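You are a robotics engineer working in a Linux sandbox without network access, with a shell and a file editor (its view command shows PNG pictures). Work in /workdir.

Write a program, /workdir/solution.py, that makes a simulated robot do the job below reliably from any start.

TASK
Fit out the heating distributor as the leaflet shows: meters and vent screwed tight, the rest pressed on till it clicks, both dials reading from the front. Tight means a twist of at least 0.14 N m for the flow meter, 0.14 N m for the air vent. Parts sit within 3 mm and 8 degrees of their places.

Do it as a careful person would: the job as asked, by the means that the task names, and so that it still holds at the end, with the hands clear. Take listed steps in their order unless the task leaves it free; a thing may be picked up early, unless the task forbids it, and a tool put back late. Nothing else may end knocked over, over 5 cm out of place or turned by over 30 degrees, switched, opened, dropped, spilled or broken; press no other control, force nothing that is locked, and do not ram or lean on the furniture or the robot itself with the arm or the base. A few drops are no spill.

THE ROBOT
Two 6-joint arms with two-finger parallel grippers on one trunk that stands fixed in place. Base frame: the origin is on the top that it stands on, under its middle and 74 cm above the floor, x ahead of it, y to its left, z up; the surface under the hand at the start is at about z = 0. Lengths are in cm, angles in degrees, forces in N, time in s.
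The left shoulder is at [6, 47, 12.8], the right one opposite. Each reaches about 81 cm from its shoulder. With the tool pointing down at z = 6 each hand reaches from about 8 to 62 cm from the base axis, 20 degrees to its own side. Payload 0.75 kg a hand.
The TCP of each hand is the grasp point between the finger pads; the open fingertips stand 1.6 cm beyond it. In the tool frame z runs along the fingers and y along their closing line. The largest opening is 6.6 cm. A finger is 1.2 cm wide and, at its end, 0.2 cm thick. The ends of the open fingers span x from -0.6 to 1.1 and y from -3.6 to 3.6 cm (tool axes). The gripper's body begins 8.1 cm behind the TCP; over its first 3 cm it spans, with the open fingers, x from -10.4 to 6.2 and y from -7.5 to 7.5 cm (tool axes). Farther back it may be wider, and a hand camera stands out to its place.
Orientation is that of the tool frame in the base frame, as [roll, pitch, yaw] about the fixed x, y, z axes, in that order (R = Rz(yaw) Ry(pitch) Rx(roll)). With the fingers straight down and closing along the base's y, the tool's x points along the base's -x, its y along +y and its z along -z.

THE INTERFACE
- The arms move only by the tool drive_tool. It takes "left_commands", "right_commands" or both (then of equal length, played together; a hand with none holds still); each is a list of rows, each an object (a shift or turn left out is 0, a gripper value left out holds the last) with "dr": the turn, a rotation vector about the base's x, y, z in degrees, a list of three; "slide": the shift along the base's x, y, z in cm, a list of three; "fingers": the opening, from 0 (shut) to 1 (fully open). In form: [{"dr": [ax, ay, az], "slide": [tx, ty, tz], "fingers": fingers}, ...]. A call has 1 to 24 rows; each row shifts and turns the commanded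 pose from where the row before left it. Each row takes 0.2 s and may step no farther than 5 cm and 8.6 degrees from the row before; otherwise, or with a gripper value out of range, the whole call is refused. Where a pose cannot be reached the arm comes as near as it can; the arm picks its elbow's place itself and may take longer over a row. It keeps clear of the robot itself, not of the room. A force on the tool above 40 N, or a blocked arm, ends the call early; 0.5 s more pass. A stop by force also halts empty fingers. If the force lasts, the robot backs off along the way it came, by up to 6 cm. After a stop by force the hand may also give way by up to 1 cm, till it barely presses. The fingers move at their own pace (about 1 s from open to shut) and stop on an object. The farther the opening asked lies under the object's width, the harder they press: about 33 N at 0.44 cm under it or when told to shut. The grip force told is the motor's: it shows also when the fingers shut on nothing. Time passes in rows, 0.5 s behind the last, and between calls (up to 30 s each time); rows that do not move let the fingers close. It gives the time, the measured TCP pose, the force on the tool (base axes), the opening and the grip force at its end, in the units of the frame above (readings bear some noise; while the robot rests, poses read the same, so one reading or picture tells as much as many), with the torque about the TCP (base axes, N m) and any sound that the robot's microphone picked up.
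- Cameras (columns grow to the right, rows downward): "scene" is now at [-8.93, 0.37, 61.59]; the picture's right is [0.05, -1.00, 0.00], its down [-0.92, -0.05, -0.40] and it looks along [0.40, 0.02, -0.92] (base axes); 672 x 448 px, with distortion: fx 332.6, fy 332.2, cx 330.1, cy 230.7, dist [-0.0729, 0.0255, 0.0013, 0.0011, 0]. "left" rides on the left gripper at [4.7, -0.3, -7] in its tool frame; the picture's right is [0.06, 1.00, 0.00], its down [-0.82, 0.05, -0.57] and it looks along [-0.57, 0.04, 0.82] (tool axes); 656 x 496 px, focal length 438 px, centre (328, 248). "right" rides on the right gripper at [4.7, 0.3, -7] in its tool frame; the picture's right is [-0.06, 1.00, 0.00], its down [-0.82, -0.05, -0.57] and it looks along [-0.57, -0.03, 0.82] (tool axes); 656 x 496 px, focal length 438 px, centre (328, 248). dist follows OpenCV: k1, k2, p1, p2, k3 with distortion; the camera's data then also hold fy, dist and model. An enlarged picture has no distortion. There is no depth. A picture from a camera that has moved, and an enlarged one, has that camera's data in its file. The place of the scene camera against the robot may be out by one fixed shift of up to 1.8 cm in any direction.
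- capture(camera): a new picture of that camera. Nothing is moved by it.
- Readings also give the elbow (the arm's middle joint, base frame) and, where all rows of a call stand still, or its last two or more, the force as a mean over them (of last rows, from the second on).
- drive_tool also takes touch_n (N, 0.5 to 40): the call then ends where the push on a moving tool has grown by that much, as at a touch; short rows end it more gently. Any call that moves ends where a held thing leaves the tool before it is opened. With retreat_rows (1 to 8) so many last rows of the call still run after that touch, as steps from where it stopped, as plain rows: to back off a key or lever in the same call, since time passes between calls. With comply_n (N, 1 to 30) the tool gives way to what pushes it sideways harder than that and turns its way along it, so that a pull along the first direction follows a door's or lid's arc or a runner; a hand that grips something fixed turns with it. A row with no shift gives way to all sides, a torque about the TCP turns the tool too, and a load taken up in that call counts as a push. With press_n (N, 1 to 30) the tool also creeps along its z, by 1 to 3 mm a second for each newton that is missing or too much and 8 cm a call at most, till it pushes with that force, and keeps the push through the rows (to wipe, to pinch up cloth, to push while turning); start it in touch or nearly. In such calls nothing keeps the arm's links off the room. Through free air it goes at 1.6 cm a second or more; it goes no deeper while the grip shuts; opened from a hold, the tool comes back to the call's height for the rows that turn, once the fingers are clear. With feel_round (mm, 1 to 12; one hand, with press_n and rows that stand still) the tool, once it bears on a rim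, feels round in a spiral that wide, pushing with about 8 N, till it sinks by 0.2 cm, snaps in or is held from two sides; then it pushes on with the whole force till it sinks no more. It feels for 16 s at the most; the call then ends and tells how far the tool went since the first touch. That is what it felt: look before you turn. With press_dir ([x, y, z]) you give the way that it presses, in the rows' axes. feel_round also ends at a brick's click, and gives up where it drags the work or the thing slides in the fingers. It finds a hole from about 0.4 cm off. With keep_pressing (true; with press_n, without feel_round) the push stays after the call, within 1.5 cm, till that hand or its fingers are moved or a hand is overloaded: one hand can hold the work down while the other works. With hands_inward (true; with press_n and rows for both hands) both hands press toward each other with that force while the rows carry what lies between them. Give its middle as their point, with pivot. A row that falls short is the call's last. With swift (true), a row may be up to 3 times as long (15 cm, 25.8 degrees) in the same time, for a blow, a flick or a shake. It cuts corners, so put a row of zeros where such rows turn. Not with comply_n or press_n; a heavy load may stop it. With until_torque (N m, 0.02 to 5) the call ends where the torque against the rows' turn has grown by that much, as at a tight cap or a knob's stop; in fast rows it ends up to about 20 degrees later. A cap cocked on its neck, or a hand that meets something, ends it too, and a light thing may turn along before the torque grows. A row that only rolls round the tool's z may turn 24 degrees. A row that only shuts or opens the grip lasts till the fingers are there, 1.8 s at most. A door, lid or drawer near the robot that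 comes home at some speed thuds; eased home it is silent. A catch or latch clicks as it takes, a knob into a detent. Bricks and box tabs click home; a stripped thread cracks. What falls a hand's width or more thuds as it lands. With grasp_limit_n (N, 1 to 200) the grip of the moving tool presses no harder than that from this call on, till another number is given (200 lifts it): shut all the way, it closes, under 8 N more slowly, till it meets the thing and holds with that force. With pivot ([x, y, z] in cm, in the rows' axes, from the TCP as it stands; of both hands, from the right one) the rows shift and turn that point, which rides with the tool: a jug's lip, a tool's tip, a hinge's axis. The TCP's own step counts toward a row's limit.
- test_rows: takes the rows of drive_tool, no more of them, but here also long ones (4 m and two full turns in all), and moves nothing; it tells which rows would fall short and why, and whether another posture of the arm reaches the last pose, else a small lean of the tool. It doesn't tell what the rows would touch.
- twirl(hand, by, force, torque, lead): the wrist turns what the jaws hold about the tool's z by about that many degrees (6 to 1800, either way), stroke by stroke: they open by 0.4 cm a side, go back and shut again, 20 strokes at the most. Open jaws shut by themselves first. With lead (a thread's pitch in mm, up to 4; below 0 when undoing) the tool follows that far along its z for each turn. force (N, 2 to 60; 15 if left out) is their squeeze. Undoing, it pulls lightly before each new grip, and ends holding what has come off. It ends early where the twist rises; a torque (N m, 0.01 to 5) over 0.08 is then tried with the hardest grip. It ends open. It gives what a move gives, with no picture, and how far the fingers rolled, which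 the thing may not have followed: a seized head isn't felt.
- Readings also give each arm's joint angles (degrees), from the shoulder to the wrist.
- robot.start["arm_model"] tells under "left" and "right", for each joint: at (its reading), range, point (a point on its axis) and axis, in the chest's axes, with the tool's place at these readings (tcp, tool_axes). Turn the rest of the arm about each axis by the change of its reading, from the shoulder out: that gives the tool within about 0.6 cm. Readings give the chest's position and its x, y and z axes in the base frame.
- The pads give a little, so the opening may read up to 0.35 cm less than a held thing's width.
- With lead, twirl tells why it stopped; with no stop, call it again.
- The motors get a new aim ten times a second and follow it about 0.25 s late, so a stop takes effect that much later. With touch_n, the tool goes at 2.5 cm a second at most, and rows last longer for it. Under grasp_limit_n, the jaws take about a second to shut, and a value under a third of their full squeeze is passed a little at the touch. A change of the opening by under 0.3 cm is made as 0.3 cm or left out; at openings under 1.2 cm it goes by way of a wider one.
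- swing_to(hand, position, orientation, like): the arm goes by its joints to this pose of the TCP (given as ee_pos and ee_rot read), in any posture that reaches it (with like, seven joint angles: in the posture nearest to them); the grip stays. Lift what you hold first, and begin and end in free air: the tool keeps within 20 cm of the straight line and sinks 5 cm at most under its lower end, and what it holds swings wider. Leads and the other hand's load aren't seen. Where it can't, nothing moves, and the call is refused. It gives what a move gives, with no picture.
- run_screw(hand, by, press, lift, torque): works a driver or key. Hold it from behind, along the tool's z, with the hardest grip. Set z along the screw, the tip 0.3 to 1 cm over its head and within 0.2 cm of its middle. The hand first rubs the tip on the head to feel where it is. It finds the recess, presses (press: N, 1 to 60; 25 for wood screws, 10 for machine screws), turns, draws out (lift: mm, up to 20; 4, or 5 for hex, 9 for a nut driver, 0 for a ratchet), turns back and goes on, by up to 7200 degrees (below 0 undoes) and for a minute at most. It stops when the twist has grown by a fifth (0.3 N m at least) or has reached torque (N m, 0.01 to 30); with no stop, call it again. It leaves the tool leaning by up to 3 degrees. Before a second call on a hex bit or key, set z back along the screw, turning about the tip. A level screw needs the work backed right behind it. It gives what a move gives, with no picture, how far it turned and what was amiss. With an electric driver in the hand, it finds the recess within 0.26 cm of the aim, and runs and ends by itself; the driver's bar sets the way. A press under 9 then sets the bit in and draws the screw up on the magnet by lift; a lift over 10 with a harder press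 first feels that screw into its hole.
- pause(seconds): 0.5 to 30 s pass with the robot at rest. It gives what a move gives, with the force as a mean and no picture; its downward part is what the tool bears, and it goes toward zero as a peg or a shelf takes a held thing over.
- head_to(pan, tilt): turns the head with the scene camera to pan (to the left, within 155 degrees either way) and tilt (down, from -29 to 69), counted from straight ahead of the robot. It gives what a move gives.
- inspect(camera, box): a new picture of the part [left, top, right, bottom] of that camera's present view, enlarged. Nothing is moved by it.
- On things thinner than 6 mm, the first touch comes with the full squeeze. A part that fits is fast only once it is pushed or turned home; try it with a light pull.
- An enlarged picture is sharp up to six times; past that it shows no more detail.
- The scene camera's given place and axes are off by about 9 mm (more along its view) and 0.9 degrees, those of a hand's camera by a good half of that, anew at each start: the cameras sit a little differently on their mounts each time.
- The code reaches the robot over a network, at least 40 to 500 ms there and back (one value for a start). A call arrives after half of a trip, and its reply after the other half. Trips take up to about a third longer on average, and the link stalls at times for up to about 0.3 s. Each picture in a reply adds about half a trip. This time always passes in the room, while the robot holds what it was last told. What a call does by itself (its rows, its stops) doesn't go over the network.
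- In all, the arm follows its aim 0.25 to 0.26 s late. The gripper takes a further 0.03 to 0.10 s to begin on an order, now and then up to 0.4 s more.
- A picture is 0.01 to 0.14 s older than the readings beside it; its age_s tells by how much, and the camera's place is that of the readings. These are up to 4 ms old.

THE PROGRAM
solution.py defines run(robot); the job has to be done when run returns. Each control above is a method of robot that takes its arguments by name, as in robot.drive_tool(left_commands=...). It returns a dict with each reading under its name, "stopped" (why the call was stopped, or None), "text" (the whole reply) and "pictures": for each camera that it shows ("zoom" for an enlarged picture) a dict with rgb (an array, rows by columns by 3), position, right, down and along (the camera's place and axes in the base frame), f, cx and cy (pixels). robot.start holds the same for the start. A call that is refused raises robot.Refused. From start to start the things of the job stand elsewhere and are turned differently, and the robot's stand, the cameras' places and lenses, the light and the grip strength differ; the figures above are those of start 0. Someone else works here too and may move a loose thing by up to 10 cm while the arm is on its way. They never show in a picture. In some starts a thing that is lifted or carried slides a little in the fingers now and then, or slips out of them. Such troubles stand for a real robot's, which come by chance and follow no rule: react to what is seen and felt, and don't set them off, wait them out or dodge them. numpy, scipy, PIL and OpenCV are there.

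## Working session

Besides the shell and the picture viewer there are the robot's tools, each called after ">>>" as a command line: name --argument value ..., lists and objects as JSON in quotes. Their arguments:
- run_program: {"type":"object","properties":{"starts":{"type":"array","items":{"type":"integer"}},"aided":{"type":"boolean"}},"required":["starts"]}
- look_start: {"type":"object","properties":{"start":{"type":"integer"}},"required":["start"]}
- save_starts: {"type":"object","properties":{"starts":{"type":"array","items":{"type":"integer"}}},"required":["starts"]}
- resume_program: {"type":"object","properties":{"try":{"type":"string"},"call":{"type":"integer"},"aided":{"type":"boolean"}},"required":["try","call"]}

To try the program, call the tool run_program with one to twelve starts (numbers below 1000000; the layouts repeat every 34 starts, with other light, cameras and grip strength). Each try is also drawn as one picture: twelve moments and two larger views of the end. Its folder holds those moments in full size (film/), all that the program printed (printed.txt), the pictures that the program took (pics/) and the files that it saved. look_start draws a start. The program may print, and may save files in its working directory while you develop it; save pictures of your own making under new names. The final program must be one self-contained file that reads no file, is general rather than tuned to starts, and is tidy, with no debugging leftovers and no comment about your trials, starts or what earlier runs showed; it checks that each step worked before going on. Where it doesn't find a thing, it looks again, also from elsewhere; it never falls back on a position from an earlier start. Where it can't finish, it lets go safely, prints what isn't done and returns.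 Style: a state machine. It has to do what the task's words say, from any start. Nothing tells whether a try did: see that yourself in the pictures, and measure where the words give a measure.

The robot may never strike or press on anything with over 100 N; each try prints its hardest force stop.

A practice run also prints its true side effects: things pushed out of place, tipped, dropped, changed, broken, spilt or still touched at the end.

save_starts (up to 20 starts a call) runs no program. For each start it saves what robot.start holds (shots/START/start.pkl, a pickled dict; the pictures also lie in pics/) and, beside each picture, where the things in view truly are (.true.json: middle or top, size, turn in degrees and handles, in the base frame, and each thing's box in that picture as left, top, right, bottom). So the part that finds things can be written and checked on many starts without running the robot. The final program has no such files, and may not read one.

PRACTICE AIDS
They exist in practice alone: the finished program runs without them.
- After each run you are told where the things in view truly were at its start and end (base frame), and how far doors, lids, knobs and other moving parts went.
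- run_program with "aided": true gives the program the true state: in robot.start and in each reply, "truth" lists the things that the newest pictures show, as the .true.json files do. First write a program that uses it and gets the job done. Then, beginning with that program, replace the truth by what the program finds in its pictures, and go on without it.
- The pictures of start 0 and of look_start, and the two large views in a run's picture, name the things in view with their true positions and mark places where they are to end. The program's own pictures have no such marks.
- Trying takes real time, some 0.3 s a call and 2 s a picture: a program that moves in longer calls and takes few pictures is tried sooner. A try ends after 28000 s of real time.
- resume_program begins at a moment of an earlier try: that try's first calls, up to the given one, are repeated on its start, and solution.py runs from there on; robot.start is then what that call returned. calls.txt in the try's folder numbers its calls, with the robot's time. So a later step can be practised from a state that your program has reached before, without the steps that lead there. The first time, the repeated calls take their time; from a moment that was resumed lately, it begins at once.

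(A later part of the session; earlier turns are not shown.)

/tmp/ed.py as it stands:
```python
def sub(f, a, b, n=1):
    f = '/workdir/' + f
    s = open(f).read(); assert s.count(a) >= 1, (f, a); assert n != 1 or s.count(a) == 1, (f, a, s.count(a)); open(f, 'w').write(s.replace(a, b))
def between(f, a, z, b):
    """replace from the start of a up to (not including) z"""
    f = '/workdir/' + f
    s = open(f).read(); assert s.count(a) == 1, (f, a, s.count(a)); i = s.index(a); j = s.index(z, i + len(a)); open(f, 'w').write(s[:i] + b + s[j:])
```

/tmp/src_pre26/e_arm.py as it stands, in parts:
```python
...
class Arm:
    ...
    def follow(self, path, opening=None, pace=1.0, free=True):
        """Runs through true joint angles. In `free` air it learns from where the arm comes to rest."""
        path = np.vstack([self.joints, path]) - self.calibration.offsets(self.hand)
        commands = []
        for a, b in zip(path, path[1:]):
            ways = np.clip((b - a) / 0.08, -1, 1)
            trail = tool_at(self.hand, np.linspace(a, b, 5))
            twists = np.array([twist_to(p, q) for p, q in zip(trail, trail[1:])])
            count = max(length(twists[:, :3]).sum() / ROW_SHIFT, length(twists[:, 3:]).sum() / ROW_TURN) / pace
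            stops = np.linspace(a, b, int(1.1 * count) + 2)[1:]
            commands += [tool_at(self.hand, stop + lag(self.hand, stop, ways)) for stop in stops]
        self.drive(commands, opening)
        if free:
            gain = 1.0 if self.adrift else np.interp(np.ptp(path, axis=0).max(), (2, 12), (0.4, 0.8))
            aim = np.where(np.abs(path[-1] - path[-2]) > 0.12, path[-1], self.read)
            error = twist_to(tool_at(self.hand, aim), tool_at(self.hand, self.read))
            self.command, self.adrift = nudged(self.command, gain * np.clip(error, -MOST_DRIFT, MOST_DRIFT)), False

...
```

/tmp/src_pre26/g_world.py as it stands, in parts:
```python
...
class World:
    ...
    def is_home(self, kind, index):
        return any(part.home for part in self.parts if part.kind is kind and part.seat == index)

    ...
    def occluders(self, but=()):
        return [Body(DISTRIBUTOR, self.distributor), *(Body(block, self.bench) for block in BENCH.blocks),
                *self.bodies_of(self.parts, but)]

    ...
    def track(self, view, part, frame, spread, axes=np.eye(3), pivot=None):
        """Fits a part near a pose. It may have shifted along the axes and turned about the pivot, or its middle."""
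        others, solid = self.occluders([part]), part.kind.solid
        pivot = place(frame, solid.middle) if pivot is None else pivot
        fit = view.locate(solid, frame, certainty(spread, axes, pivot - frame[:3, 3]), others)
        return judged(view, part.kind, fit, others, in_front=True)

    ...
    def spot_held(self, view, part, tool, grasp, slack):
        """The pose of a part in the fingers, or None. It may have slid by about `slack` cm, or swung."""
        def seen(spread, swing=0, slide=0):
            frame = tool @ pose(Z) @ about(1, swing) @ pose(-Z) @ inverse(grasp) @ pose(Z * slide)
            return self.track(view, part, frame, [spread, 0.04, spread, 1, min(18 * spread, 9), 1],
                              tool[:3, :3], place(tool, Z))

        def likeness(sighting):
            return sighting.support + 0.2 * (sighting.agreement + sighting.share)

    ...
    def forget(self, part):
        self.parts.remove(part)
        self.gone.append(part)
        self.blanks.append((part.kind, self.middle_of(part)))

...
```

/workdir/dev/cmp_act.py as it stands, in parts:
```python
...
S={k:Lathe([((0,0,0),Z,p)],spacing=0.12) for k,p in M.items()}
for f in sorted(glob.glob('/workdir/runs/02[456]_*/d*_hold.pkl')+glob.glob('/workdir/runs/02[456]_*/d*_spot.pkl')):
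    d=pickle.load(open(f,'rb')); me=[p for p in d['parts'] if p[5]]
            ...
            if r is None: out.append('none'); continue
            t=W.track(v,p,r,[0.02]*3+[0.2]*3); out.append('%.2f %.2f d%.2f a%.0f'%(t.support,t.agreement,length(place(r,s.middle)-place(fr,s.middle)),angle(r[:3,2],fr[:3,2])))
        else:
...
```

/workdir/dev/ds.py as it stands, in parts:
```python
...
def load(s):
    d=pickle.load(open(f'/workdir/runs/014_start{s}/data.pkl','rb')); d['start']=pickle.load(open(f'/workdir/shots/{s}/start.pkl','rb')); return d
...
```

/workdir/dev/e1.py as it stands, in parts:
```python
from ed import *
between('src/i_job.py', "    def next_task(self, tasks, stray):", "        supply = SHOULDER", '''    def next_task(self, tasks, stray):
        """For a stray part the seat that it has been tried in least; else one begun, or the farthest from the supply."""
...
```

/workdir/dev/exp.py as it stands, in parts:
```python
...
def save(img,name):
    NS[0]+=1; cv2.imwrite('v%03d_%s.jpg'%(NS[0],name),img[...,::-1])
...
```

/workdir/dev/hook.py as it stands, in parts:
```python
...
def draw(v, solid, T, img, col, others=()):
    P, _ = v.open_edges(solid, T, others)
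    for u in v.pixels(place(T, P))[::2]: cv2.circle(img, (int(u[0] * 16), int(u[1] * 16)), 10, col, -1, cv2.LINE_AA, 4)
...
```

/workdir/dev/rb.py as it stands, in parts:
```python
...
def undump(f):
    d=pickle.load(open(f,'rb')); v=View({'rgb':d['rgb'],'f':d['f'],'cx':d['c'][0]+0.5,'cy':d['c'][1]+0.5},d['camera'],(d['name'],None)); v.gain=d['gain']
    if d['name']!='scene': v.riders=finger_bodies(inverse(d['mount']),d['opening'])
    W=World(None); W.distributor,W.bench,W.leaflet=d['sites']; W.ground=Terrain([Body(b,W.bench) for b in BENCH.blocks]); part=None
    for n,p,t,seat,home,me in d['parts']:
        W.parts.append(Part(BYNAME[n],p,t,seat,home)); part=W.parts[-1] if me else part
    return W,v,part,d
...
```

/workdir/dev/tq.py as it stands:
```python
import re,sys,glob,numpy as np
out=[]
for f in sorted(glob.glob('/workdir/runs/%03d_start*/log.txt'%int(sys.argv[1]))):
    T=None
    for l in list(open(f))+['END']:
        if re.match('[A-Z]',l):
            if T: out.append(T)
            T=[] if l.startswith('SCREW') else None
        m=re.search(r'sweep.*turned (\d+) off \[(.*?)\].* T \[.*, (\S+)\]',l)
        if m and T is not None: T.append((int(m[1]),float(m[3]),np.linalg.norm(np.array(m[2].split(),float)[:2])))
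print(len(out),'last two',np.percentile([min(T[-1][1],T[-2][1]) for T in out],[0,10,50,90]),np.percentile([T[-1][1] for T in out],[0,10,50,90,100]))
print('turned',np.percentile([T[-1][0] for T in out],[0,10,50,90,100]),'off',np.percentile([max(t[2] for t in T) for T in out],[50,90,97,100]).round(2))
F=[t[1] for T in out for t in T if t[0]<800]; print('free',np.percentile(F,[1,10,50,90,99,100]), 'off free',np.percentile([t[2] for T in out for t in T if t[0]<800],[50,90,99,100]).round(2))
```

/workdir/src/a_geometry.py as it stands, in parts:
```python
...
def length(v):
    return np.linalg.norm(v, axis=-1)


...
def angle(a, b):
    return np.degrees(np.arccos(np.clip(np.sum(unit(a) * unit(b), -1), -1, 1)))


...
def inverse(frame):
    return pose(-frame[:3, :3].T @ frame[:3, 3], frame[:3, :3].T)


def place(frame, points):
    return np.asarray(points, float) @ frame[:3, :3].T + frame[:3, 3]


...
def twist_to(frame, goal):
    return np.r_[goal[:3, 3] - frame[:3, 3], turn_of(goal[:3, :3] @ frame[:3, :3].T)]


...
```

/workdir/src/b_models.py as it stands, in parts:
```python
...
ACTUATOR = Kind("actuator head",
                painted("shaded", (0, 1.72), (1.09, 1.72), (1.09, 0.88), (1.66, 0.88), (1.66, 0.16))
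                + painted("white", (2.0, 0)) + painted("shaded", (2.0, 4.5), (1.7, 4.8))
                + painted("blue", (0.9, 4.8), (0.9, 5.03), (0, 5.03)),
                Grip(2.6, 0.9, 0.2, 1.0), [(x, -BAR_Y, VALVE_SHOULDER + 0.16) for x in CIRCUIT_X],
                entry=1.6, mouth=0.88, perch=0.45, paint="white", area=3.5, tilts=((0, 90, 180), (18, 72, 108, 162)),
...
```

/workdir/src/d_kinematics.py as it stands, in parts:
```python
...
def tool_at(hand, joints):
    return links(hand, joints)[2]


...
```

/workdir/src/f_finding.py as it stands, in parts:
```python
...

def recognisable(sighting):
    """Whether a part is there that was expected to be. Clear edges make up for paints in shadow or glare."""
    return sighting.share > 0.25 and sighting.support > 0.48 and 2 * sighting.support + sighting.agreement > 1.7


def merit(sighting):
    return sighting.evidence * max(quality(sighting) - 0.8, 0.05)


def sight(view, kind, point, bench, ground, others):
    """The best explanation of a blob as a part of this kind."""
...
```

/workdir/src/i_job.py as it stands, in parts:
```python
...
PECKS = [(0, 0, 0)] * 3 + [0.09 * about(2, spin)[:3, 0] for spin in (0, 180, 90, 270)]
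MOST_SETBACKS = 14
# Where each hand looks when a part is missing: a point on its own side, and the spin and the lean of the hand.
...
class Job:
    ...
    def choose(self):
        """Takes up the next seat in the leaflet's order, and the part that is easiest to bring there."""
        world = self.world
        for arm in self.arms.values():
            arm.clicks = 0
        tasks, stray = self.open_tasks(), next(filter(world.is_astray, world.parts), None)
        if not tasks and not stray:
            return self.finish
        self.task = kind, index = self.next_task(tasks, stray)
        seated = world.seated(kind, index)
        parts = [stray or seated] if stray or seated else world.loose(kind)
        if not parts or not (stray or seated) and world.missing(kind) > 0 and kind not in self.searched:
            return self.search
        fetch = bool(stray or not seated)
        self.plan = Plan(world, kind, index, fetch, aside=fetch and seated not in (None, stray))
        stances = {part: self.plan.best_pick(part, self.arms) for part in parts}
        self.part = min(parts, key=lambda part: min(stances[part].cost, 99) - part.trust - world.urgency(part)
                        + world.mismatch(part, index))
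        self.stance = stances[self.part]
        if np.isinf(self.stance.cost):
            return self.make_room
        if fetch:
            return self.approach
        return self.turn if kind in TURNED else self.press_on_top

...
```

View /tmp/m.png

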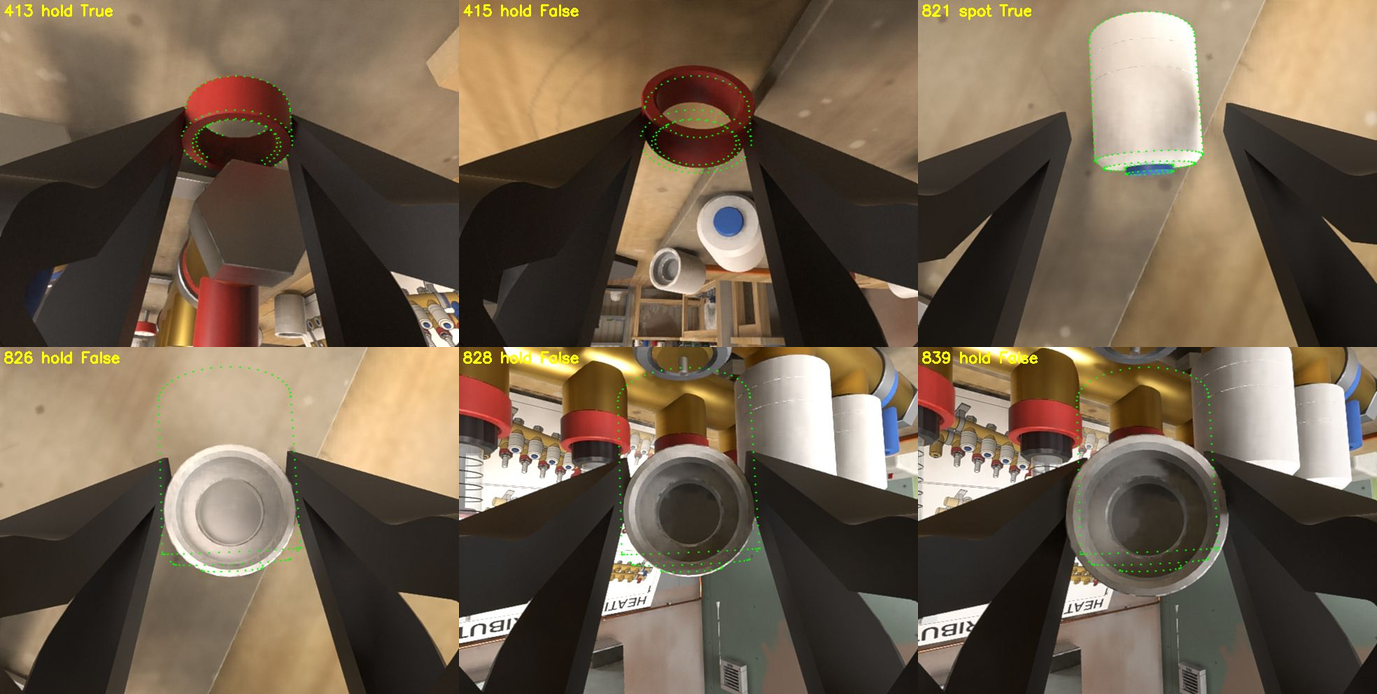

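```bash
cd /workdir/dev && python3 - <<'E'
from ed import *
between('src/g_world.py','''        best = seen(slack)
''','''    def forget(self, part):''','''        def is_plain(sighting):
            return recognisable(sighting) or sighting.support > 0.55 and sighting.share > 0.2

        best = seen(slack)
        if best.support < 0.68:
            others = [seen(0.7, swing=swing) for swing in (0, 14, -14, 30, -30)]
            others += [seen(0.7, slide=slide) for slide in (1.6, -1.6, -3.2) if abs(slide) < part.kind.height - 3]
            if not any(map(is_plain, (best, *others))):
                others = [seen(1.0, swing=swing) for swing in range(45, 316, 18)]
            other = max(others, key=likeness)
            best = other if likeness(other) > likeness(best) + 0.05 else best
        return best.pose if is_plain(best) else None

''')
E
cat > t_hold.py <<'E'
from rb import *
ims=[]
for D in sorted(glob.glob('/workdir/runs/02[456]_*/')):
  for n in re.findall(r'hold #(\d+) False',open(D+'log.txt').read()):
    f=D+'d%04d_hold.pkl'%int(n)
    try: W,v,p,d=undump(f)
    except FileNotFoundError: continue
    t=time.time(); r=W.spot_held(v,p,d['tool'],d['grasp'],0.3); t=time.time()-t
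    fr=d['tool']@inverse(d['grasp']); s=p.kind.solid; txt='none'
    if r is not None:
        k=W.track(v,p,r,[0.02]*3+[0.2]*3); txt='%.2f %.2f d%.2f a%.0f'%(k.support,k.agreement,length(place(r,s.middle)-place(fr,s.middle)),angle(r[:3,2],fr[:3,2]))
    print(f.split('runs/')[1],p.kind.name,txt,'%.1fs'%t)
    img=draw(v,s,fr if r is None else r,W.occluders([p]),col=(255,0,0) if r is None else (0,255,0))[20:400,130:530].copy(); cv2.putText(img,f.split('runs/')[1][:-9],(3,20),0,.6,(255,255,0),2); ims.append(cv2.resize(img,None,fx=.7,fy=.7,interpolation=cv2.INTER_AREA))
while len(ims)%5: ims.append(0*ims[0])
Image.fromarray(np.vstack([np.hstack(ims[i:i+5]) for i in range(0,len(ims),5)])).save('/tmp/m.png')
E
python3 t_hold.py
```

```text
024_start4/d0062_hold.pkl flow meter 0.69 0.95 d2.81 a1 1.4s
024_start4/d0064_hold.pkl flow meter 0.70 0.94 d2.85 a1 1.5s
024_start4/d0066_hold.pkl flow meter none 5.3s
024_start8/d0700_hold.pkl actuator head 0.71 0.71 d0.12 a4 0.3s
025_start1/d0897_hold.pkl actuator head 0.67 0.89 d4.39 a0 2.0s
025_start34/d0657_hold.pkl actuator head 0.71 1.00 d0.08 a0 0.2s
025_start39/d0039_hold.pkl flow meter 0.58 0.83 d0.18 a6 1.5s
025_start39/d0041_hold.pkl flow meter 0.54 0.87 d0.19 a6 1.6s
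026_start1/d0415_hold.pkl lock collar 0.73 0.98 d0.55 a98 3.3s
026_start1/d0826_hold.pkl actuator head 0.59 0.93 d2.65 a93 4.5s
026_start1/d0828_hold.pkl actuator head 0.78 0.86 d2.71 a91 6.3s
026_start1/d0835_hold.pkl actuator head 0.68 1.00 d1.33 a91 4.6s
026_start1/d0837_hold.pkl actuator head 0.68 1.00 d1.33 a91 4.6s
026_start1/d0839_hold.pkl actuator head 0.69 0.88 d1.34 a91 6.3s
```

View /tmp/m.png

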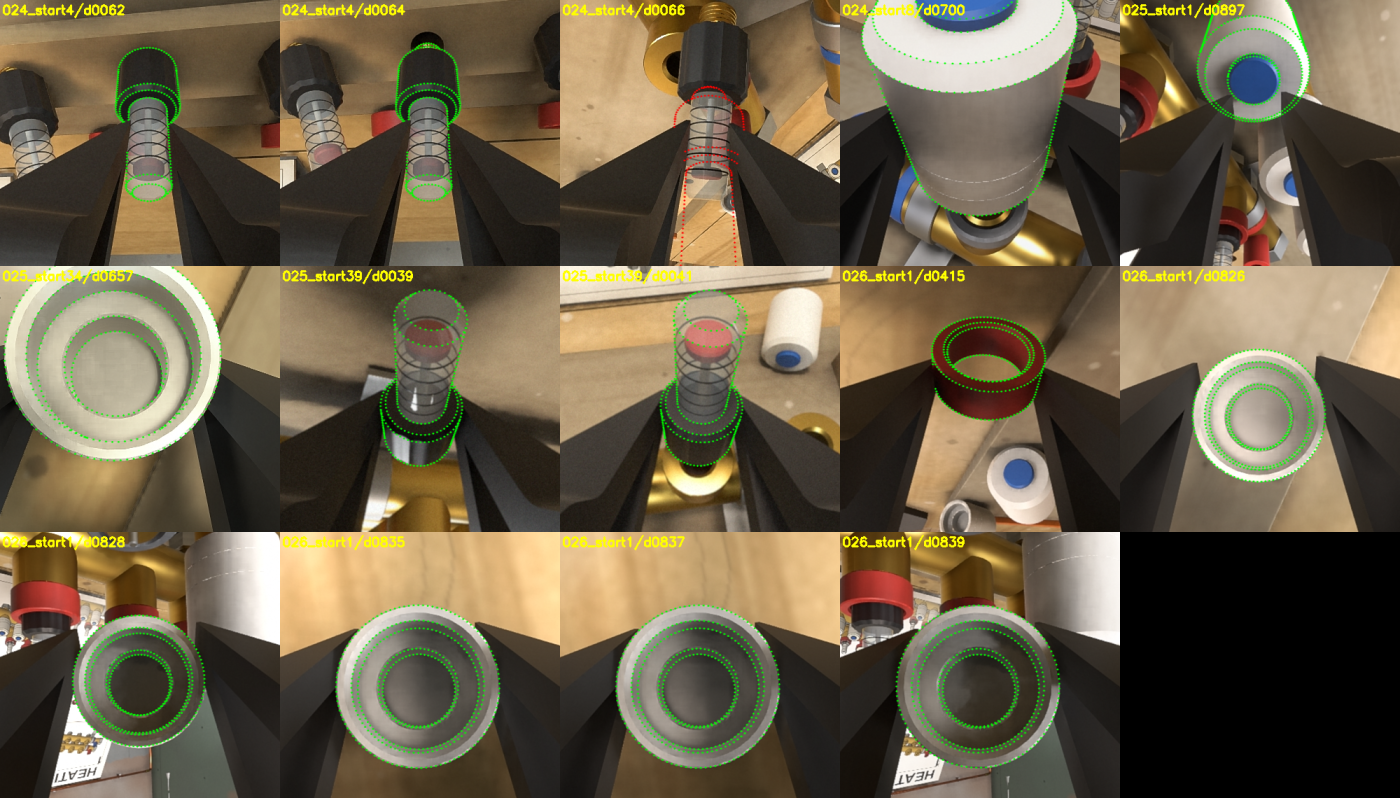

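```bash
cd /workdir/dev && python3 - <<'E'
from ed import *
between('src/f_finding.py','def recognisable(sighting):','def merit(','''def recognisable(sighting):
    """Whether a part is there that was expected to be. Clear edges make up for paints in shadow or glare.

    From the side, the white heads take on the colour of the table, so their edges alone will do.
    """
    agreement = max(sighting.agreement, 0.55 * (sighting.kind is ACTUATOR))
    return sighting.share > 0.2 and sighting.support > 0.48 and 2 * sighting.support + agreement > 1.7


''')
sub('src/i_job.py','MOST_SETBACKS = 14','MOST_SETBACKS = 20      # for one seat, since a part of its kind last went home')
sub('src/i_job.py','''            arm.clicks = 0
        tasks, stray''','''            arm.clicks = 0
        if self.task and world.is_home(*self.task):
            self.setbacks = Counter({task: n for task, n in self.setbacks.items() if task is None or task[0] is not self.task[0]})
        tasks, stray''')
E
cd ..; W=165 ./L 26 39 703 740 | grep -v "^ D\|CHOOSE"; echo; W=165 ./L 26 49 280 297 | grep -v "^ D\|CHOOSE"
```

```text
 down #704 [0.06 0.01 -0.03] F [1.7, -0.4, 5.2] T [-0.17, 0.26, 0.07] w 3.84/28
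 spot #707 True sup 0.78 agr 0.92 shr 1.00 n2 moved [-0.06 -0.04 -0.13] 1 tilt 91 TRUE [-0.44 0.24 -0.23] tilt 91 yaw -146.0 z [0.8, 5.6]
APPROACH #707 t1075 cpu101 ('actuator head', 0) right sb0.6 at [26.45 -31.95 3.43] tilt 91 cost 4.5 right slant 46 open 5.1 elbow 135
 spot #710 True sup 0.83 agr 0.92 shr 1.00 n2 moved [0.04 -0.06 -0.07] 1 tilt 91 TRUE [-0.47 0.29 -0.16] tilt 91 yaw -146.0 z [0.8, 5.6]
PICK #710 t1083 cpu101 ('actuator head', 0) right sb0.6 at [26.49 -32.01 3.36] tilt 91 cost 4.3 right slant 46 open 5.1 elbow 135
 spot #712 True sup 0.81 agr 0.92 shr 1.00 n1 moved [0.07 0.01 0.] 0 tilt 91 TRUE [-0.54 0.29 -0.17] tilt 91 yaw -146.0 z [0.8, 5.6]
MISHAP #715 pick something is in the fingers' way
RECOVER #715 t1087 cpu101 ('actuator head', 0) right sb1.6
APPROACH #717 t1089 cpu102 ('actuator head', 0) right sb1.6 at [26.56 -32. 3.37] tilt 91 cost 5.3 right slant 41 open 5.1 elbow 136
 spot #719 True sup 0.83 agr 0.92 shr 1.00 n2 moved [-0.05 -0.04 0.05] 0 tilt 91 TRUE [-0.49 0.22 -0.22] tilt 91 yaw -146.0 z [0.8, 5.6]
PICK #719 t1091 cpu102 ('actuator head', 0) right sb1.6 at [26.5 -32.04 3.42] tilt 91 cost 5.3 right slant 46 open 5.1 elbow 135
 spot #721 True sup 0.81 agr 0.93 shr 1.00 n1 moved [0.04 0.07 -0.05] 0 tilt 91 TRUE [-0.53 0.15 -0.16] tilt 91 yaw -146.0 z [0.8, 5.6]
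MISHAP #724 pick something is in the fingers' way
RECOVER #724 t1096 cpu102 ('actuator head', 0) right sb2.6
APPROACH #726 t1098 cpu103 ('actuator head', 0) right sb2.6 at [26.54 -31.97 3.36] tilt 91 cost 5.4 right slant 26 open 5.1 elbow 137
 spot #729 True sup 0.83 agr 0.88 shr 1.00 n2 moved [-0.19 0.02 0.02] 0 tilt 91 TRUE [-0.21 0.77 -0.18] tilt 91 yaw -146.0 z [0.8, 5.6]
PICK #729 t1105 cpu104 ('actuator head', 0) right sb2.6 at [26.35 -31.94 3.38] tilt 91 cost 5.1 right slant 26 open 5.1 elbow 137
 spot #731 True sup 0.79 agr 0.85 shr 1.00 n1 moved [-0.02 -0. -0.1] 0 tilt 91 TRUE [-0.18 0.74 -0.09] tilt 91 yaw -146.0 z [0.8, 5.6]
 settle 3 [0.01 -0.07 -0.11]
 shut #737 tool moved [0.05 0.09 0.04] F [1.1, -0.4, -0.4] T [-0.04, 0.02, 0.08] w 3.86/28
 hold #739 True sup 0.69 agr 0.69 shr 1.00 n1 moved [0.05 0. -0.07] turn 0.5 grip [0.35 0. 0.64] w 3.86 TRUE [-0.19 0.8 -0.11] tilt 91 yaw -145.0 z [4.0, 8.7]
CARRY #739 t1114 cpu104 ('actuator head', 0) right sb2.6

 down #281 [0.01 0.05 0.05] rel [-0.04 0.01 0.62] [-0.29 -0.18] F [1.8, -1.6, 5.0] T [0.14, 0.13, -0.28] w 2.25/33
 down #282 [-0. 0.04 0.3] rel [-0.02 -0. 0.51] [-0.25 0.02] F [1.6, 0.1, 8.1] T [0.26, 0.01, -0.07] w 2.25/33
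 hold #283 True sup 0.78 agr 0.92 shr 0.94 n1 moved [-0.02 0.01 0.02] turn 0.7 grip [0.02 0.01 0.89] w 2.25 TRUE [0.02 0.09 -0.07] tilt 0 yaw 28.0 z [8.3, 15.1]
 spot #286 True sup 0.76 agr 0.86 shr 0.95 n1 moved [0.05 0.07 0.02] 1 tilt 1 seat [0. -0.01 0.49] TRUE [-0.05 0.04 -0.06] tilt 0 yaw 28.0 z [8.3, 15.1]
TURN #286 t537 cpu54 ('flow meter', 0) left sb0.6
SCREW #286 t537 cpu54 ('flow meter', 0) left sb0.6
 spot #289 True sup 0.74 agr 0.73 shr 1.00 n1 moved [-0.02 -0.11 0.11] 2 tilt 0 seat [0.01 0.02 0.6] TRUE [-0.02 0.14 -0.26] tilt 0 yaw 28.0 z [8.3, 15.1]
MISHAP #292 screw something is in the fingers' way
RECOVER #292 t550 cpu54 ('flow meter', 0) left sb1.6
TURN #294 t552 cpu54 ('flow meter', 0) left sb1.6
SCREW #294 t552 cpu54 ('flow meter', 0) left sb1.6
 spot #296 True sup 0.71 agr 0.79 shr 1.00 n1 moved [-0. -0.02 0.] 0 tilt 1 seat [0.03 0. 0.6] TRUE [-0. 0.16 -0.17] tilt 0 yaw 30.0 z [8.3, 15.1]
 settle 3 [0.13 0.22 -0.3]
```

```bash
cd /workdir/dev && python3 - <<'E'
from ed import *
sub('src/i_job.py','''            self.setbacks = Counter({task: n for task, n in self.setbacks.items() if task is None or task[0] is not self.task[0]})
''','''            for index in range(len(self.task[0].seats)):
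                self.setbacks[self.task[0], index] = 0
''')
E
cat > t_lag.py <<'E'
from lib import *
run,s,x,y=map(float,sys.argv[1:5])
L=pickle.load(open('/workdir/runs/%03d_start%d/lags.pkl'%(run,s),'rb'))
for i,(h,g,q,q0) in enumerate(L):
    T,G,S=tool_at(h,q),tool_at(h,g),tool_at(h,q0)
    if length(G[:2,3]-[x,y])<3.5 and G[2,3]<float(sys.argv[5]): print(i,h,'goal',G[:3,3],'mv %.1f'%length(G[:3,3]-S[:3,3]),'err',twist_to(G,T),'dq',q-g,'q',g.round())
E
python3 t_lag.py 26 39 26.5 -32 7 | tail -22; echo; python3 t_lag.py 26 49 35.1 2.8 12.5 | head -16 | tail -9
```

```text
303 right goal [ 27.23 -33.16   4.29] mv 2.1 err [ 0.17  0.06  0.25  0.59 -0.98  0.21] dq [-0.11 -0.44 -0.05  0.37  0.06 -0.86] q [  3.   8. 134.  43.  70.  36.]
304 right goal [ 26.9  -32.6    3.67] mv 1.1 err [ 0.16  0.46  0.61  1.1  -1.26  0.63] dq [ 0.57 -0.93 -0.22  0.84  0.45 -0.78] q [  4.   9. 135.  44.  69.  35.]
305 right goal [ 26.9  -32.6    3.67] mv 0.8 err [ 0.08  0.55  0.52  1.34 -1.34  1.02] dq [ 0.73 -0.7  -0.17  0.99  0.41 -1.31] q [  4.   9. 135.  44.  69.  35.]
308 right goal [ 27.94 -34.5    5.8 ] mv 3.9 err [-0.12 -0.07 -0.05 -0.32  0.06 -0.16] dq [-0.03 -0.21  0.28 -0.19 -0.21  0.25] q [  0.   6. 132.  40.  74.  37.]
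309 right goal [ 27.22 -33.13   4.29] mv 2.1 err [ 0.17  0.08  0.23  0.39 -0.72  0.12] dq [ 0.   -0.38 -0.14  0.27  0.08 -0.43] q [  3.   8. 134.  43.  70.  36.]
310 right goal [ 26.89 -32.56   3.67] mv 1.1 err [ 0.16  0.36  0.55  1.05 -1.63  1.1 ] dq [ 0.49 -0.9  -0.24  0.53  0.38 -1.27] q [  4.   9. 135.  44.  69.  35.]
311 right goal [ 26.89 -32.56   3.67] mv 0.7 err [ 0.14  0.38  0.5   1.28 -1.72  1.19] dq [ 0.45 -0.77 -0.17  0.72  0.33 -1.7 ] q [  4.   9. 135.  44.  69.  35.]
314 right goal [ 27.11 -33.26   6.74] mv 3.6 err [-0.38 -0.17 -0.38  2.53  0.59 -1.32] dq [-2.1   0.07  1.85  3.01 -0.5  -3.25] q [  13.   -6.  134.   29.   63. -122.]
315 right goal [ 26.63 -32.46   4.76] mv 1.9 err [-0.13 -0.37 -0.22  0.83  0.29 -0.37] dq [-1.37  0.14  0.77  0.93 -0.05 -1.85] q [  15.   -4.  137.   30.   58. -123.]
316 right goal [ 26.43 -32.11   3.95] mv 0.9 err [-0.01 -0.17 -0.16  0.19  0.25 -0.14] dq [-0.53  0.31  0.18  0.27 -0.01 -0.66] q [  16.   -3.  137.   31.   56. -124.]
317 right goal [ 26.43 -32.11   3.95] mv 0.2 err [ 0.08  0.13  0.    0.08 -0.06 -0.25] dq [ 0.17  0.09 -0.1   0.22 -0.2   0.22] q [  16.   -3.  137.   31.   56. -124.]
318 right goal [ 26.43 -32.11   3.95] mv 0.2 err [-0.02  0.11  0.14  0.07 -0.27 -0.25] dq [ 0.23 -0.44  0.13  0.12 -0.15  0.37] q [  16.   -3.  137.   31.   56. -124.]
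319 right goal [ 26.43 -32.11   3.95] mv 0.2 err [-0.01  0.07  0.11  0.22 -0.27 -0.09] dq [ 0.06 -0.33  0.13  0.23 -0.11 -0.07] q [  16.   -3.  137.   31.   56. -124.]
355 right goal [ 26.56 -31.97   6.3 ] mv 11.8 err [-0.16 -0.04  0.07  0.17 -0.04 -0.52] dq [ 0.1  -0.47  0.3   0.07  0.05  0.58] q [ 37. -13. 138.  -1.  50.   8.]
356 right goal [ 26.56 -31.97   4.41] mv 2.0 err [-0.07  0.1  -0.11 -0.24 -0.   -0.32] dq [ 0.48  0.27 -0.01 -0.37 -0.1   1.04] q [ 37. -10. 140.  -1.  46.   8.]
359 right goal [ 28.11 -30.68   6.33] mv 4.3 err [-0.45  0.13  0.21 -0.02  0.8  -0.07] dq [ 0.34 -0.24  0.17  0.58  0.73  0.12] q [ 35.  13. 111.   3.  86.   4.]
360 right goal [ 27.19 -31.19   4.48] mv 2.2 err [-0.21  0.18  0.02  0.07  0.4  -0.18] dq [ 0.24  0.06 -0.01  0.46  0.23  0.16] q [ 35.  14. 115.   3.  81.   4.]
361 right goal [ 26.8  -31.41   3.7 ] mv 0.9 err [-0.2   0.09 -0.08  0.07  0.15 -0.18] dq [ 0.18 -0.01  0.26  0.31 -0.18  0.18] q [ 35.  14. 116.   3.  79.   4.]
362 right goal [ 26.8  -31.41   3.7 ] mv 0.2 err [-0.06  0.12  0.06  0.03  0.01 -0.05] dq [ 0.19 -0.05 -0.08  0.15  0.11  0.17] q [ 35.  14. 116.   3.  79.   4.]
363 right goal [ 26.8  -31.41   3.7 ] mv 0.1 err [-0.2   0.02 -0.17  0.06  0.03 -0.01] dq [ 0.18 -0.01  0.44  0.16 -0.44  0.08] q [ 35.  14. 116.   3.  79.   4.]
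364 right goal [ 26.8  -31.41   3.7 ] mv 0.3 err [-0.03  0.08  0.11 -0.03  0.1   0.03] dq [ 0.14 -0.04 -0.17  0.08  0.31  0.08] q [ 35.  14. 116.   3.  79.   4.]
365 right goal [ 26.77 -31.29   6.84] mv 3.0 err [ 0.21  0.18 -0.03  0.14 -0.15 -0.08] dq [ 0.    0.33 -0.49  0.07 -0.05  0.05] q [ 35.  10. 114.   3.  85.   5.]

120 left goal [34.73  2.51 11.74] mv 0.4 err [-0.15 -0.05 -0.63  0.34  0.34 -0.15] dq [-0.13  0.41  0.48 -0.1  -0.42  0.03] q [ -57.   38.   55.    0.   88. -156.]
121 left goal [34.72  2.5  11.74] mv 0.6 err [-0.07 -0.15 -0.31  0.    0.02  0.01] dq [-0.14  0.28  0.09 -0.02 -0.36 -0.16] q [ -57.   38.   55.    0.   88. -156.]
122 left goal [34.72  2.5  11.74] mv 0.3 err [-0.04 -0.11 -0.19  0.1   0.04  0.01] dq [-0.11  0.31 -0.18  0.02 -0.02 -0.11] q [ -57.   38.   55.    0.   88. -156.]
123 left goal [34.72  2.5  11.74] mv 0.2 err [-0.07  0.04 -0.04  0.1   0.04  0.01] dq [-0.05 -0.1   0.25  0.02 -0.05 -0.05] q [ -57.   38.   55.    0.   88. -156.]
124 left goal [34.72  2.5  11.61] mv 0.2 err [-0.03 -0.02 -0.52  0.26  0.25 -0.38] dq [-0.01  0.41  0.28 -0.07 -0.33  0.37] q [ -57.   38.   55.    0.   87. -156.]
125 left goal [34.74  2.51 11.61] mv 0.5 err [-0.07  0.01  0.17 -0.3  -0.13  0.61] dq [-0.04 -0.45  0.48 -0.06 -0.35 -0.65] q [ -57.   38.   55.    0.   87. -156.]
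126 left goal [34.74  2.51 11.61] mv 0.2 err [-0.03 -0.05  0.12 -0.39 -0.25  0.21] dq [-0.05 -0.37  0.43  0.   -0.52 -0.26] q [ -57.   38.   55.    0.   87. -156.]
127 left goal [34.74  2.51 11.61] mv 0.1 err [-0.08  0.03 -0.31  0.24  0.25  0.21] dq [-0.03  0.17  0.28 -0.08 -0.12 -0.24] q [ -57.   38.   55.    0.   87. -156.]
128 left goal [34.74  2.51 11.48] mv 0.4 err [-0.   -0.03 -0.14  0.35  0.15 -0.3 ] dq [-0.05  0.44 -0.51  0.06  0.44  0.25] q [ -57.   38.   55.    0.   87. -156.]
```

```bash
cd /workdir; W=165 ./L 26 76 812 845 | grep -v "^ D\|CHOOSE\|settle"; echo; W=150 ./L 26 78 478 535 | grep -v "^ D\|CHOOSE\|settle" | cut -c1-140 | awk '!/push/' | head -50
```

```text
 spot #812 True sup 0.83 agr 0.90 shr 1.00 n1 moved [-0.01 0.01 0.05] 0 tilt 0 seat [-0.05 -0.04 0.11] 
 down #816 [-0.01 0.02 0.34] F [3.2, 6.5, 16.6] T [-0.52, 0.33, -0.06] w 2.48/0
 push -12.0 [-0.02 0. 0.13 0.2 -0.12 -0.01] F [-0.8, 2.2, 19.8] T [0.05, -0.09, 0.01] w 2.48/1
 push -16.0 [-0.03 0.01 0.12 0.15 -0.21 -0.01] F [5.9, 10.7, 30.6] T [-0.49, 0.38, 0.01] w 2.48/1
 push -20.0 [-0.03 0. 0.12 0.15 -0.21 -0.01] F [6.7, 13.9, 36.4] T [-0.59, 0.37, -0.04] w 2.48/0
 push -24.0 [-0.03 0.01 0.15 0.18 -0.35 -0.01] F [2.6, 4.0, 6.0] T [-0.11, 0.23, 0.02] w 2.48/0
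 spot #823 True sup 0.83 agr 0.97 shr 0.53 n1 moved [-0.01 0.07 -0.] 1 tilt 1 seat [-0.09 -0.04 -0.] 
APPROACH #823 t1416 cpu85 ('actuator head', 3) right sb0.0 at [27.39 -8.23 10.76] tilt 1 cost 0.4 right slant 0 open 5.1 elbow 86
 spot #825 True sup 0.84 agr 0.85 shr 1.00 n1 moved [-0.02 0. 0.06] 1 tilt 0 seat [-0.07 -0.04 0.05] 
 spot #827 True sup 0.84 agr 0.85 shr 1.00 n1 moved [-0. -0.02 0.02] 0 tilt 0 seat [-0.05 -0.04 0.07] 
 spot #829 True sup 0.84 agr 0.85 shr 1.00 n1 moved [0. 0.04 -0.] 0 tilt 0 seat [-0.09 -0.03 0.07] 
 spot #831 True sup 0.84 agr 0.84 shr 1.00 n1 moved [-0.03 -0.1 0.04] 0 tilt 0 seat [0.01 -0.06 0.11] 
MISHAP #831 approach no way to take hold of this actuator head
RECOVER #831 t1426 cpu87 ('actuator head', 3) right sb1.0
APPROACH #833 t1429 cpu87 ('actuator head', 3) right sb1.0 at [27.39 -8.25 10.92] tilt 0 cost 0.4 right slant 0 open 5.1 elbow 86
 spot #835 True sup 0.82 agr 0.82 shr 1.00 n1 moved [0.04 0.15 -0.09] 0 tilt 0 seat [-0.14 -0.03 0.02] 
PICK #835 t1432 cpu88 ('actuator head', 3) right sb1.0 at [27.37 -8.24 10.8] tilt 0 cost 0.4 right slant 5 open 5.1 elbow 88
 spot #837 True sup 0.76 agr 0.72 shr 1.00 n1 moved [-0. -0.08 0.05] 0 tilt 0 seat [-0.06 -0.02 0.07] 
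DRAW_OFF #837 t1434 cpu88 ('actuator head', 3) right sb1.0
 shut #842 tool moved [-0.01 0.02 0.03] F [7.3, 10.9, 2.2] T [-0.28, 0.29, 0.06] w 3.95/9
 down #843 [0.01 -0.03 -0.02] F [1.5, 0.2, -9.5] T [0.4, -0.2, -0.08] w 3.95/9
 hold #844 True sup 0.77 agr 0.71 shr 1.00 n1 moved [-0.01 0.03 0.04] turn 0.4 grip [0.27 -0. 0.75] w 3.95 
 shut #845 tool moved [-0.01 0.06 0.1] F [0.1, 2.4, -1.7] T [0.1, -0.23, -0.06] w 3.90/32

 down #480 [0.03 -0.03 0.43] rel [0.02 0.04 1.93] [0.1 -0.21] F [-0.5, -1.8, 9.9] T [-0.12, 0.0, -0.01] w 3.16/26
 down #481 [0.09 0.08 1.22] rel [-0.1 0.11 1.27] [0.78 -0.65] F [5.3, 5.3, 22.7] T [-0.46, 0.22, 0.06] w 3.16/26
 hold #487 True sup 0.65 agr 0.98 shr 0.69 n6 moved [0.04 0. -0.17] turn 20.4 grip [0.35 -0. 1.17] w 3.16 TRUE [0.05 0.14 -0.04] tilt 19 yaw
 down #490 [-0.03 0.03 0.66] rel [-0.05 -0.02 2.16] [0.42 -0.38] F [0.4, 1.1, 15.4] T [-0.33, 0.25, -0.08] w 3.16/26
 hold #492 True sup 0.68 agr 0.96 shr 0.78 n6 moved [-0.01 0.01 0.04] turn 1.7 grip [0.34 0.01 1.21] w 3.16 TRUE [0.04 0.12 -0.08] tilt 2 ya
 down #495 [0.12 0.06 0.51] rel [-0.07 0.13 2.01] [0.43 -0.36] F [0.6, 0.5, 14.4] T [-0.16, 0.25, -0.02] w 3.16/26
 down #496 [0.17 0.18 1.51] rel [-0.22 0.21 1.57] [1.12 -0.93] F [-0.7, -2.8, 18.8] T [-0.37, 0.4, 0.0] w 3.19/26
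 hold #502 True sup 0.69 agr 0.97 shr 0.80 n6 moved [-0.02 0. -0.13] turn 16.2 grip [0.32 0.01 1.08] w 3.16 TRUE [0.08 0.11 0.12] tilt 16 ya
 down #506 [0.1 0.07 0.72] rel [-0.09 0.22 2.22] [0.62 -0.93] F [0.6, 0.8, 16.7] T [-0.66, 0.45, 0.01] w 3.16/26
 hold #508 True sup 0.65 agr 0.96 shr 0.80 n6 moved [-0.01 -0.01 0.02] turn 0.5 grip [0.31 -0. 1.1] w 3.16 TRUE [0.02 -0.03 0.02] tilt 1 yaw
 down #511 [0.16 0.24 0.78] rel [-0.26 0.09 2.29] [0.58 -0.75] F [2.3, 4.6, 10.7] T [-0.51, 0.24, -0.05] w 3.16/26
 hold #513 True sup 0.64 agr 0.95 shr 0.80 n6 moved [-0.01 -0. 0.02] turn 0.2 grip [0.3 -0.01 1.11] w 3.16 TRUE [-0.01 -0.02 0.06] tilt 0 ya
 down #516 [0.11 0.2 0.73] rel [-0.31 0.13 2.24] [0.76 -0.74] F [0.8, 0.8, 14.6] T [-0.56, 0.34, 0.07] w 3.16/26
 hold #518 True sup 0.64 agr 0.96 shr 0.78 n6 moved [-0. 0. 0.01] turn 0.1 grip [0.3 -0.01 1.12] w 3.16 TRUE [-0.09 -0.01 0.04] tilt 0 yaw 1
 down #520 [0.17 0.2 0.79] rel [-0.14 0.19 2.3] [0.91 -0.7] F [2.7, 3.9, 12.2] T [-0.52, 0.21, -0.06] w 3.16/26
MISHAP #520 perch the lock collar doesn't go into its seat
RECOVER #520 t1013 cpu78 ('lock collar', 2) right sb1.6
 hold #521 True sup 0.64 agr 0.94 shr 0.79 n6 moved [0.01 0. -0.04] turn 1.7 grip [0.31 -0. 1.08] w 3.16 TRUE [0.03 0.07 -0.17] tilt 1 yaw 1
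 hold #523 True sup 0.66 agr 0.99 shr 1.00 n6 moved [-0.05 -0. 0.11] turn 2.0 grip [0.26 -0.01 1.18] w 3.16 TRUE [-0.02 -0.08 0.01] tilt 1 y
CARRY #523 t1016 cpu80 ('lock collar', 2) right sb1.6
 hold #525 True sup 0.63 agr 0.99 shr 1.00 n6 moved [-0. -0.01 0.] turn 0.0 grip [0.25 -0.01 1.19] w 3.16 TRUE [-0.13 0.08 -0.08] tilt 1 yaw
PERCH #525 t1022 cpu81 ('lock collar', 2) right sb1.6 at [35.93 -8.3 17.18] tilt 1 cost 5.3 right slant 35 open 4.5 elbow 100
 hold #528 True sup 0.66 agr 0.99 shr 0.80 n6 moved [0.02 0. -0.06] turn 1.7 grip [0.27 -0.01 1.13] w 3.16 TRUE [-0. 0.14 -0.21] tilt 1 yaw 
 down #530 [-0. 0.01 0.04] rel [-0.02 0. 1.54] [-0.02 -0.3] F [1.3, 3.5, 6.3] T [-0.24, 0.1, -0.18] w 3.16/26
 down #531 [0.04 0.04 0.1] rel [-0.05 0.05 0.16] [0.16 -0.28] F [0.5, 3.3, 6.4] T [-0.25, 0.15, -0.18] w 3.16/26
 hold #532 True sup 0.62 agr 1.00 shr 0.69 n6 moved [0.03 0.01 -0.02] turn 0.8 grip [0.3 -0.01 1.11] w 3.16 TRUE [-0.02 0.14 -0.12] tilt 1 y
 spot #535 True sup 0.77 agr 0.99 shr 0.64 n1 moved [0.13 0.03 -0.06] 2 tilt 3 seat [-0.05 0.09 0.14] TRUE [-0.05 0.11 0.] tilt 0 yaw 135.0 
PRESS_ON_TOP #535 t1035 cpu84 ('lock collar', 2) right sb1.6 at [35.68 -8.15 9.8] tilt 3 cost 3.4 right slant 0 open 4.5 elbow 72
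```

```bash
cd /workdir/dev; python3 t_lag.py 26 76 27.4 -8.2 25 | tail -22 | cut -c1-190 | head -14
```

```text
339 right goal [26.89 -8.5  12.69] mv 0.9 err [-0.02  0.04 -0.05  0.19  0.16  0.28] dq [-0.07 -0.06  0.15 -0.29 -0.38  0.32] q [ 83.   9. 124. -89.  55. 128.]
341 right goal [27.61 -7.92 19.72] mv 9.0 err [-0.26 -0.52 -0.39 -1.14  0.13 -1.18] dq [ 0.16 -0.44  1.41 -0.42  0.09  1.34] q [61. 17. 72. -0. 90.  1.]
342 right goal [27.61 -8.02 15.68] mv 3.7 err [-0.08 -0.46 -0.43 -1.62  0.31 -1.17] dq [ 0.03  0.33  0.36 -0.5   0.88  1.26] q [61. 18. 80. -0. 83.  1.]
343 right goal [27.61 -8.02 15.18] mv 0.5 err [-0.03 -0.17 -0.17 -0.29  0.04 -0.13] dq [-0.02 -0.09  0.46 -0.11 -0.11  0.13] q [61. 18. 80. -0. 82.  1.]
344 right goal [27.61 -8.02 15.18] mv 0.2 err [-0.09 -0.05 -0.15 -0.05  0.25 -0.12] dq [-0.02 -0.01  0.3   0.2  -0.12  0.07] q [61. 18. 80. -0. 82.  1.]
345 right goal [27.61 -8.01 21.56] mv 6.9 err [ 0.26  0.74  3.01  4.14 -2.1  -0.2 ] dq [ 0.09 -1.18 -3.92  0.16  0.46  0.31] q [61. 17. 69. -0. 94.  1.]
346 right goal [27.36 -8.11 18.49] mv 7.8 err [ 0.02  0.26  2.14  1.9   0.87 -0.05] dq [-0.62 -0.46 -3.38  1.69  2.61 -0.54] q [ 61.  17.  76.   0.  87. -39.]
347 right goal [27.38 -8.12 18.56] mv 2.1 err [ 0.03  0.17  2.21  1.79  0.95 -0.14] dq [-0.69 -0.49 -3.47  1.7   2.88 -0.53] q [ 61.  17.  76.   0.  88. -39.]
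348 right goal [27.35 -8.09 18.58] mv 2.2 err [-0.04  0.17  2.03  1.69  0.91 -0.23] dq [-0.58 -0.53 -3.07  1.62  2.57 -0.33] q [ 61.  17.  76.   0.  88. -39.]
349 right goal [27.37 -8.18 18.58] mv 2.0 err [ 0.06  0.16  2.14  1.57  0.91 -0.27] dq [-0.66 -0.37 -3.52  1.56  2.97 -0.36] q [ 61.  17.  76.   0.  87. -39.]
351 right goal [27.3  -8.11 18.65] mv 10.5 err [ 0.02  0.18  0.62 -0.36  1.96 -0.6 ] dq [-0.6   1.24 -3.02  1.54  3.05  0.  ] q [ 61.  17.  76.  -0.  88. -79.]
352 right goal [27.48 -8.46 14.54] mv 4.8 err [-0.15  0.02  0.51 -0.28  2.24 -0.25] dq [-0.61  0.66 -1.85  1.74  2.66 -0.4 ] q [ 59.  17.  84.   5.  79. -82.]
353 right goal [27.33 -8.26 12.47] mv 2.6 err [-0.39  0.32  0.45  0.81  1.42 -0.12] dq [-0.09 -0.03 -0.73  1.66  0.84 -0.27] q [ 59.  18.  86.   5.  75. -82.]
354 right goal [27.27 -8.21 11.57] mv 1.4 err [-0.21  0.07  0.24  0.59  0.7  -0.13] dq [-0.12 -0.29  0.03  0.93  0.14 -0.23] q [ 59.  18.  87.   5.  74. -82.]
```

```bash
cd /workdir; grep -n "#81[3-9]\|#82[0-2]\|push" runs/026_start76/log.txt | tail -32 | grep -A7 "down #816" | cut -c1-330; grep -h "drive_tool" runs/02[56]_*/log.txt | sed -E 's/^ *#[0-9]+ drive_tool ?//; s/[-0-9.]+/N/g' | cut -c1-150 | sort | uniq -c | sort -rn | head -20
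```

```text
610:   down #816 [-0.01  0.02  0.34]  F [3.2, 6.5, 16.6] T [-0.52, 0.33, -0.06] w 2.48/0
611:   push -12.0 [-0.02  0.    0.13  0.2  -0.12 -0.01] F [-0.8, 2.2, 19.8] T [0.05, -0.09, 0.01] w 2.48/1
612:   push -16.0 [-0.03  0.01  0.12  0.15 -0.21 -0.01] F [5.9, 10.7, 30.6] T [-0.49, 0.38, 0.01] w 2.48/1
613:   push -20.0 [-0.03  0.    0.12  0.15 -0.21 -0.01] F [6.7, 13.9, 36.4] T [-0.59, 0.37, -0.04] w 2.48/0
614:   push -24.0 [-0.03  0.01  0.15  0.18 -0.35 -0.01] F [2.6, 4.0, 6.0] T [-0.11, 0.23, 0.02] w 2.48/0
646:   push -6.0 rel [-0.07  0.01  0.18] [ 0.19 -0.36] F [7.7, 9.4, 17.4] T [-0.38, 0.41, 0.09] w 3.90/33
647:   push -11.0 rel [-0.05  0.01  0.16] [ 0.18 -0.49] F [4.0, 8.2, 19.4] T [0.04, 0.17, -0.09] w 3.90/32
649:   push -16.0 rel [0.01 0.03 0.06] [ 0.03 -0.62] F [0.4, 6.4, 19.2] T [0.14, 0.08, -0.15] w 3.90/33
    333 heard: snap
     18 stopped in row N (right hand): the force on the tool passed its limit at N N (the readings are from after the stop); the commanded pose is now the mea
     16 stopped in row N (left hand): the force on the tool passed its limit at N N (the readings are from after the stop); the commanded pose is now the meas
      2 stopped in row N (right hand): the held thing left the tool; the commanded pose is now the measured one
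      1 heard: thud|stopped in row N (left hand): the held thing left the tool; the commanded pose is now the measured one
      1 heard: pop
```

```bash
cd /workdir/dev && python3 - <<'E'
from ed import *
sub('src/e_arm.py','''        commands = []
        for a, b in zip(path, path[1:]):
''','''        while len(path) > 2 and np.abs(path[-1] - path[-2]).max() < 0.01:
            path = path[:-1]
        commands = []
        for a, b in zip(path, path[1:]):
''')
E
cd ..; grep -h "misturn" runs/026_*/log.txt | awk '{printf "%s ", ($2=="None"?"None":sprintf("%.0f",$2))}'; echo; python3 dev/tq.py 26 2>&1 | tail -14; for s in 1 39 43 49 70 72 76 78 80 81 84; do echo -n "$s: "; grep -c "^LOST" runs/026_start$s/log.txt | tr '\n' ' '; grep -oE "^(SEARCH|MAKE_ROOM|PUT_AWAY|COME_AWAY|DRAW_OFF)" runs/026_start$s/log.txt | sort | uniq -c | tr -s ' \n' ' '; grep -oE " sb[0-9.]+" runs/026_start$s/log.txt | tr -d 'sb' | sort -n | tail -1; done
```

```text
-103 1 -2 -52 1 -2 -129 None -0 None -1 -2 3 96 0 -0 -60 None -1 0 -1 21 0 -0 164 -1 2 -67 2 -2 -106 1 -2 -52 None -0 -3 3 139 -0 1 -119 None -1 -1 0 -51 -2 3 -52 None -2 -1 1 125 1 -1 28 None -0 1 -1 -22 -2 2 88 1 -0 142 -3 2 177 None 18 -4 3 152 0 0 -25 -0 0 -37 -1 -0 60 -2 2 
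60 last two [0.19 0.2  0.23 0.27] [0.19  0.219 0.26  0.33  0.37 ]
turned [1080. 1080. 1080. 1170. 1260.] off [0.1  0.14 0.15 0.23]
free [-0.03  0.01  0.05  0.09  0.12  0.16] off free [0.04 0.09 0.14 0.19]
1: 1  2 DRAW_OFF 2 PUT_AWAY  5.7
39: 0  1 SEARCH  2.6
43: 0  1 SEARCH  0.6
49: 0  1 DRAW_OFF  2.1
70: 1  1 DRAW_OFF 1 SEARCH  2.3
72: 1  1.5
76: 1  1 DRAW_OFF 1 SEARCH  2.7
78: 1  1 DRAW_OFF 1 SEARCH  1.6
80: 1  1.5
81: 1  1 DRAW_OFF  1.5
84: 0  1 DRAW_OFF  1.5
```

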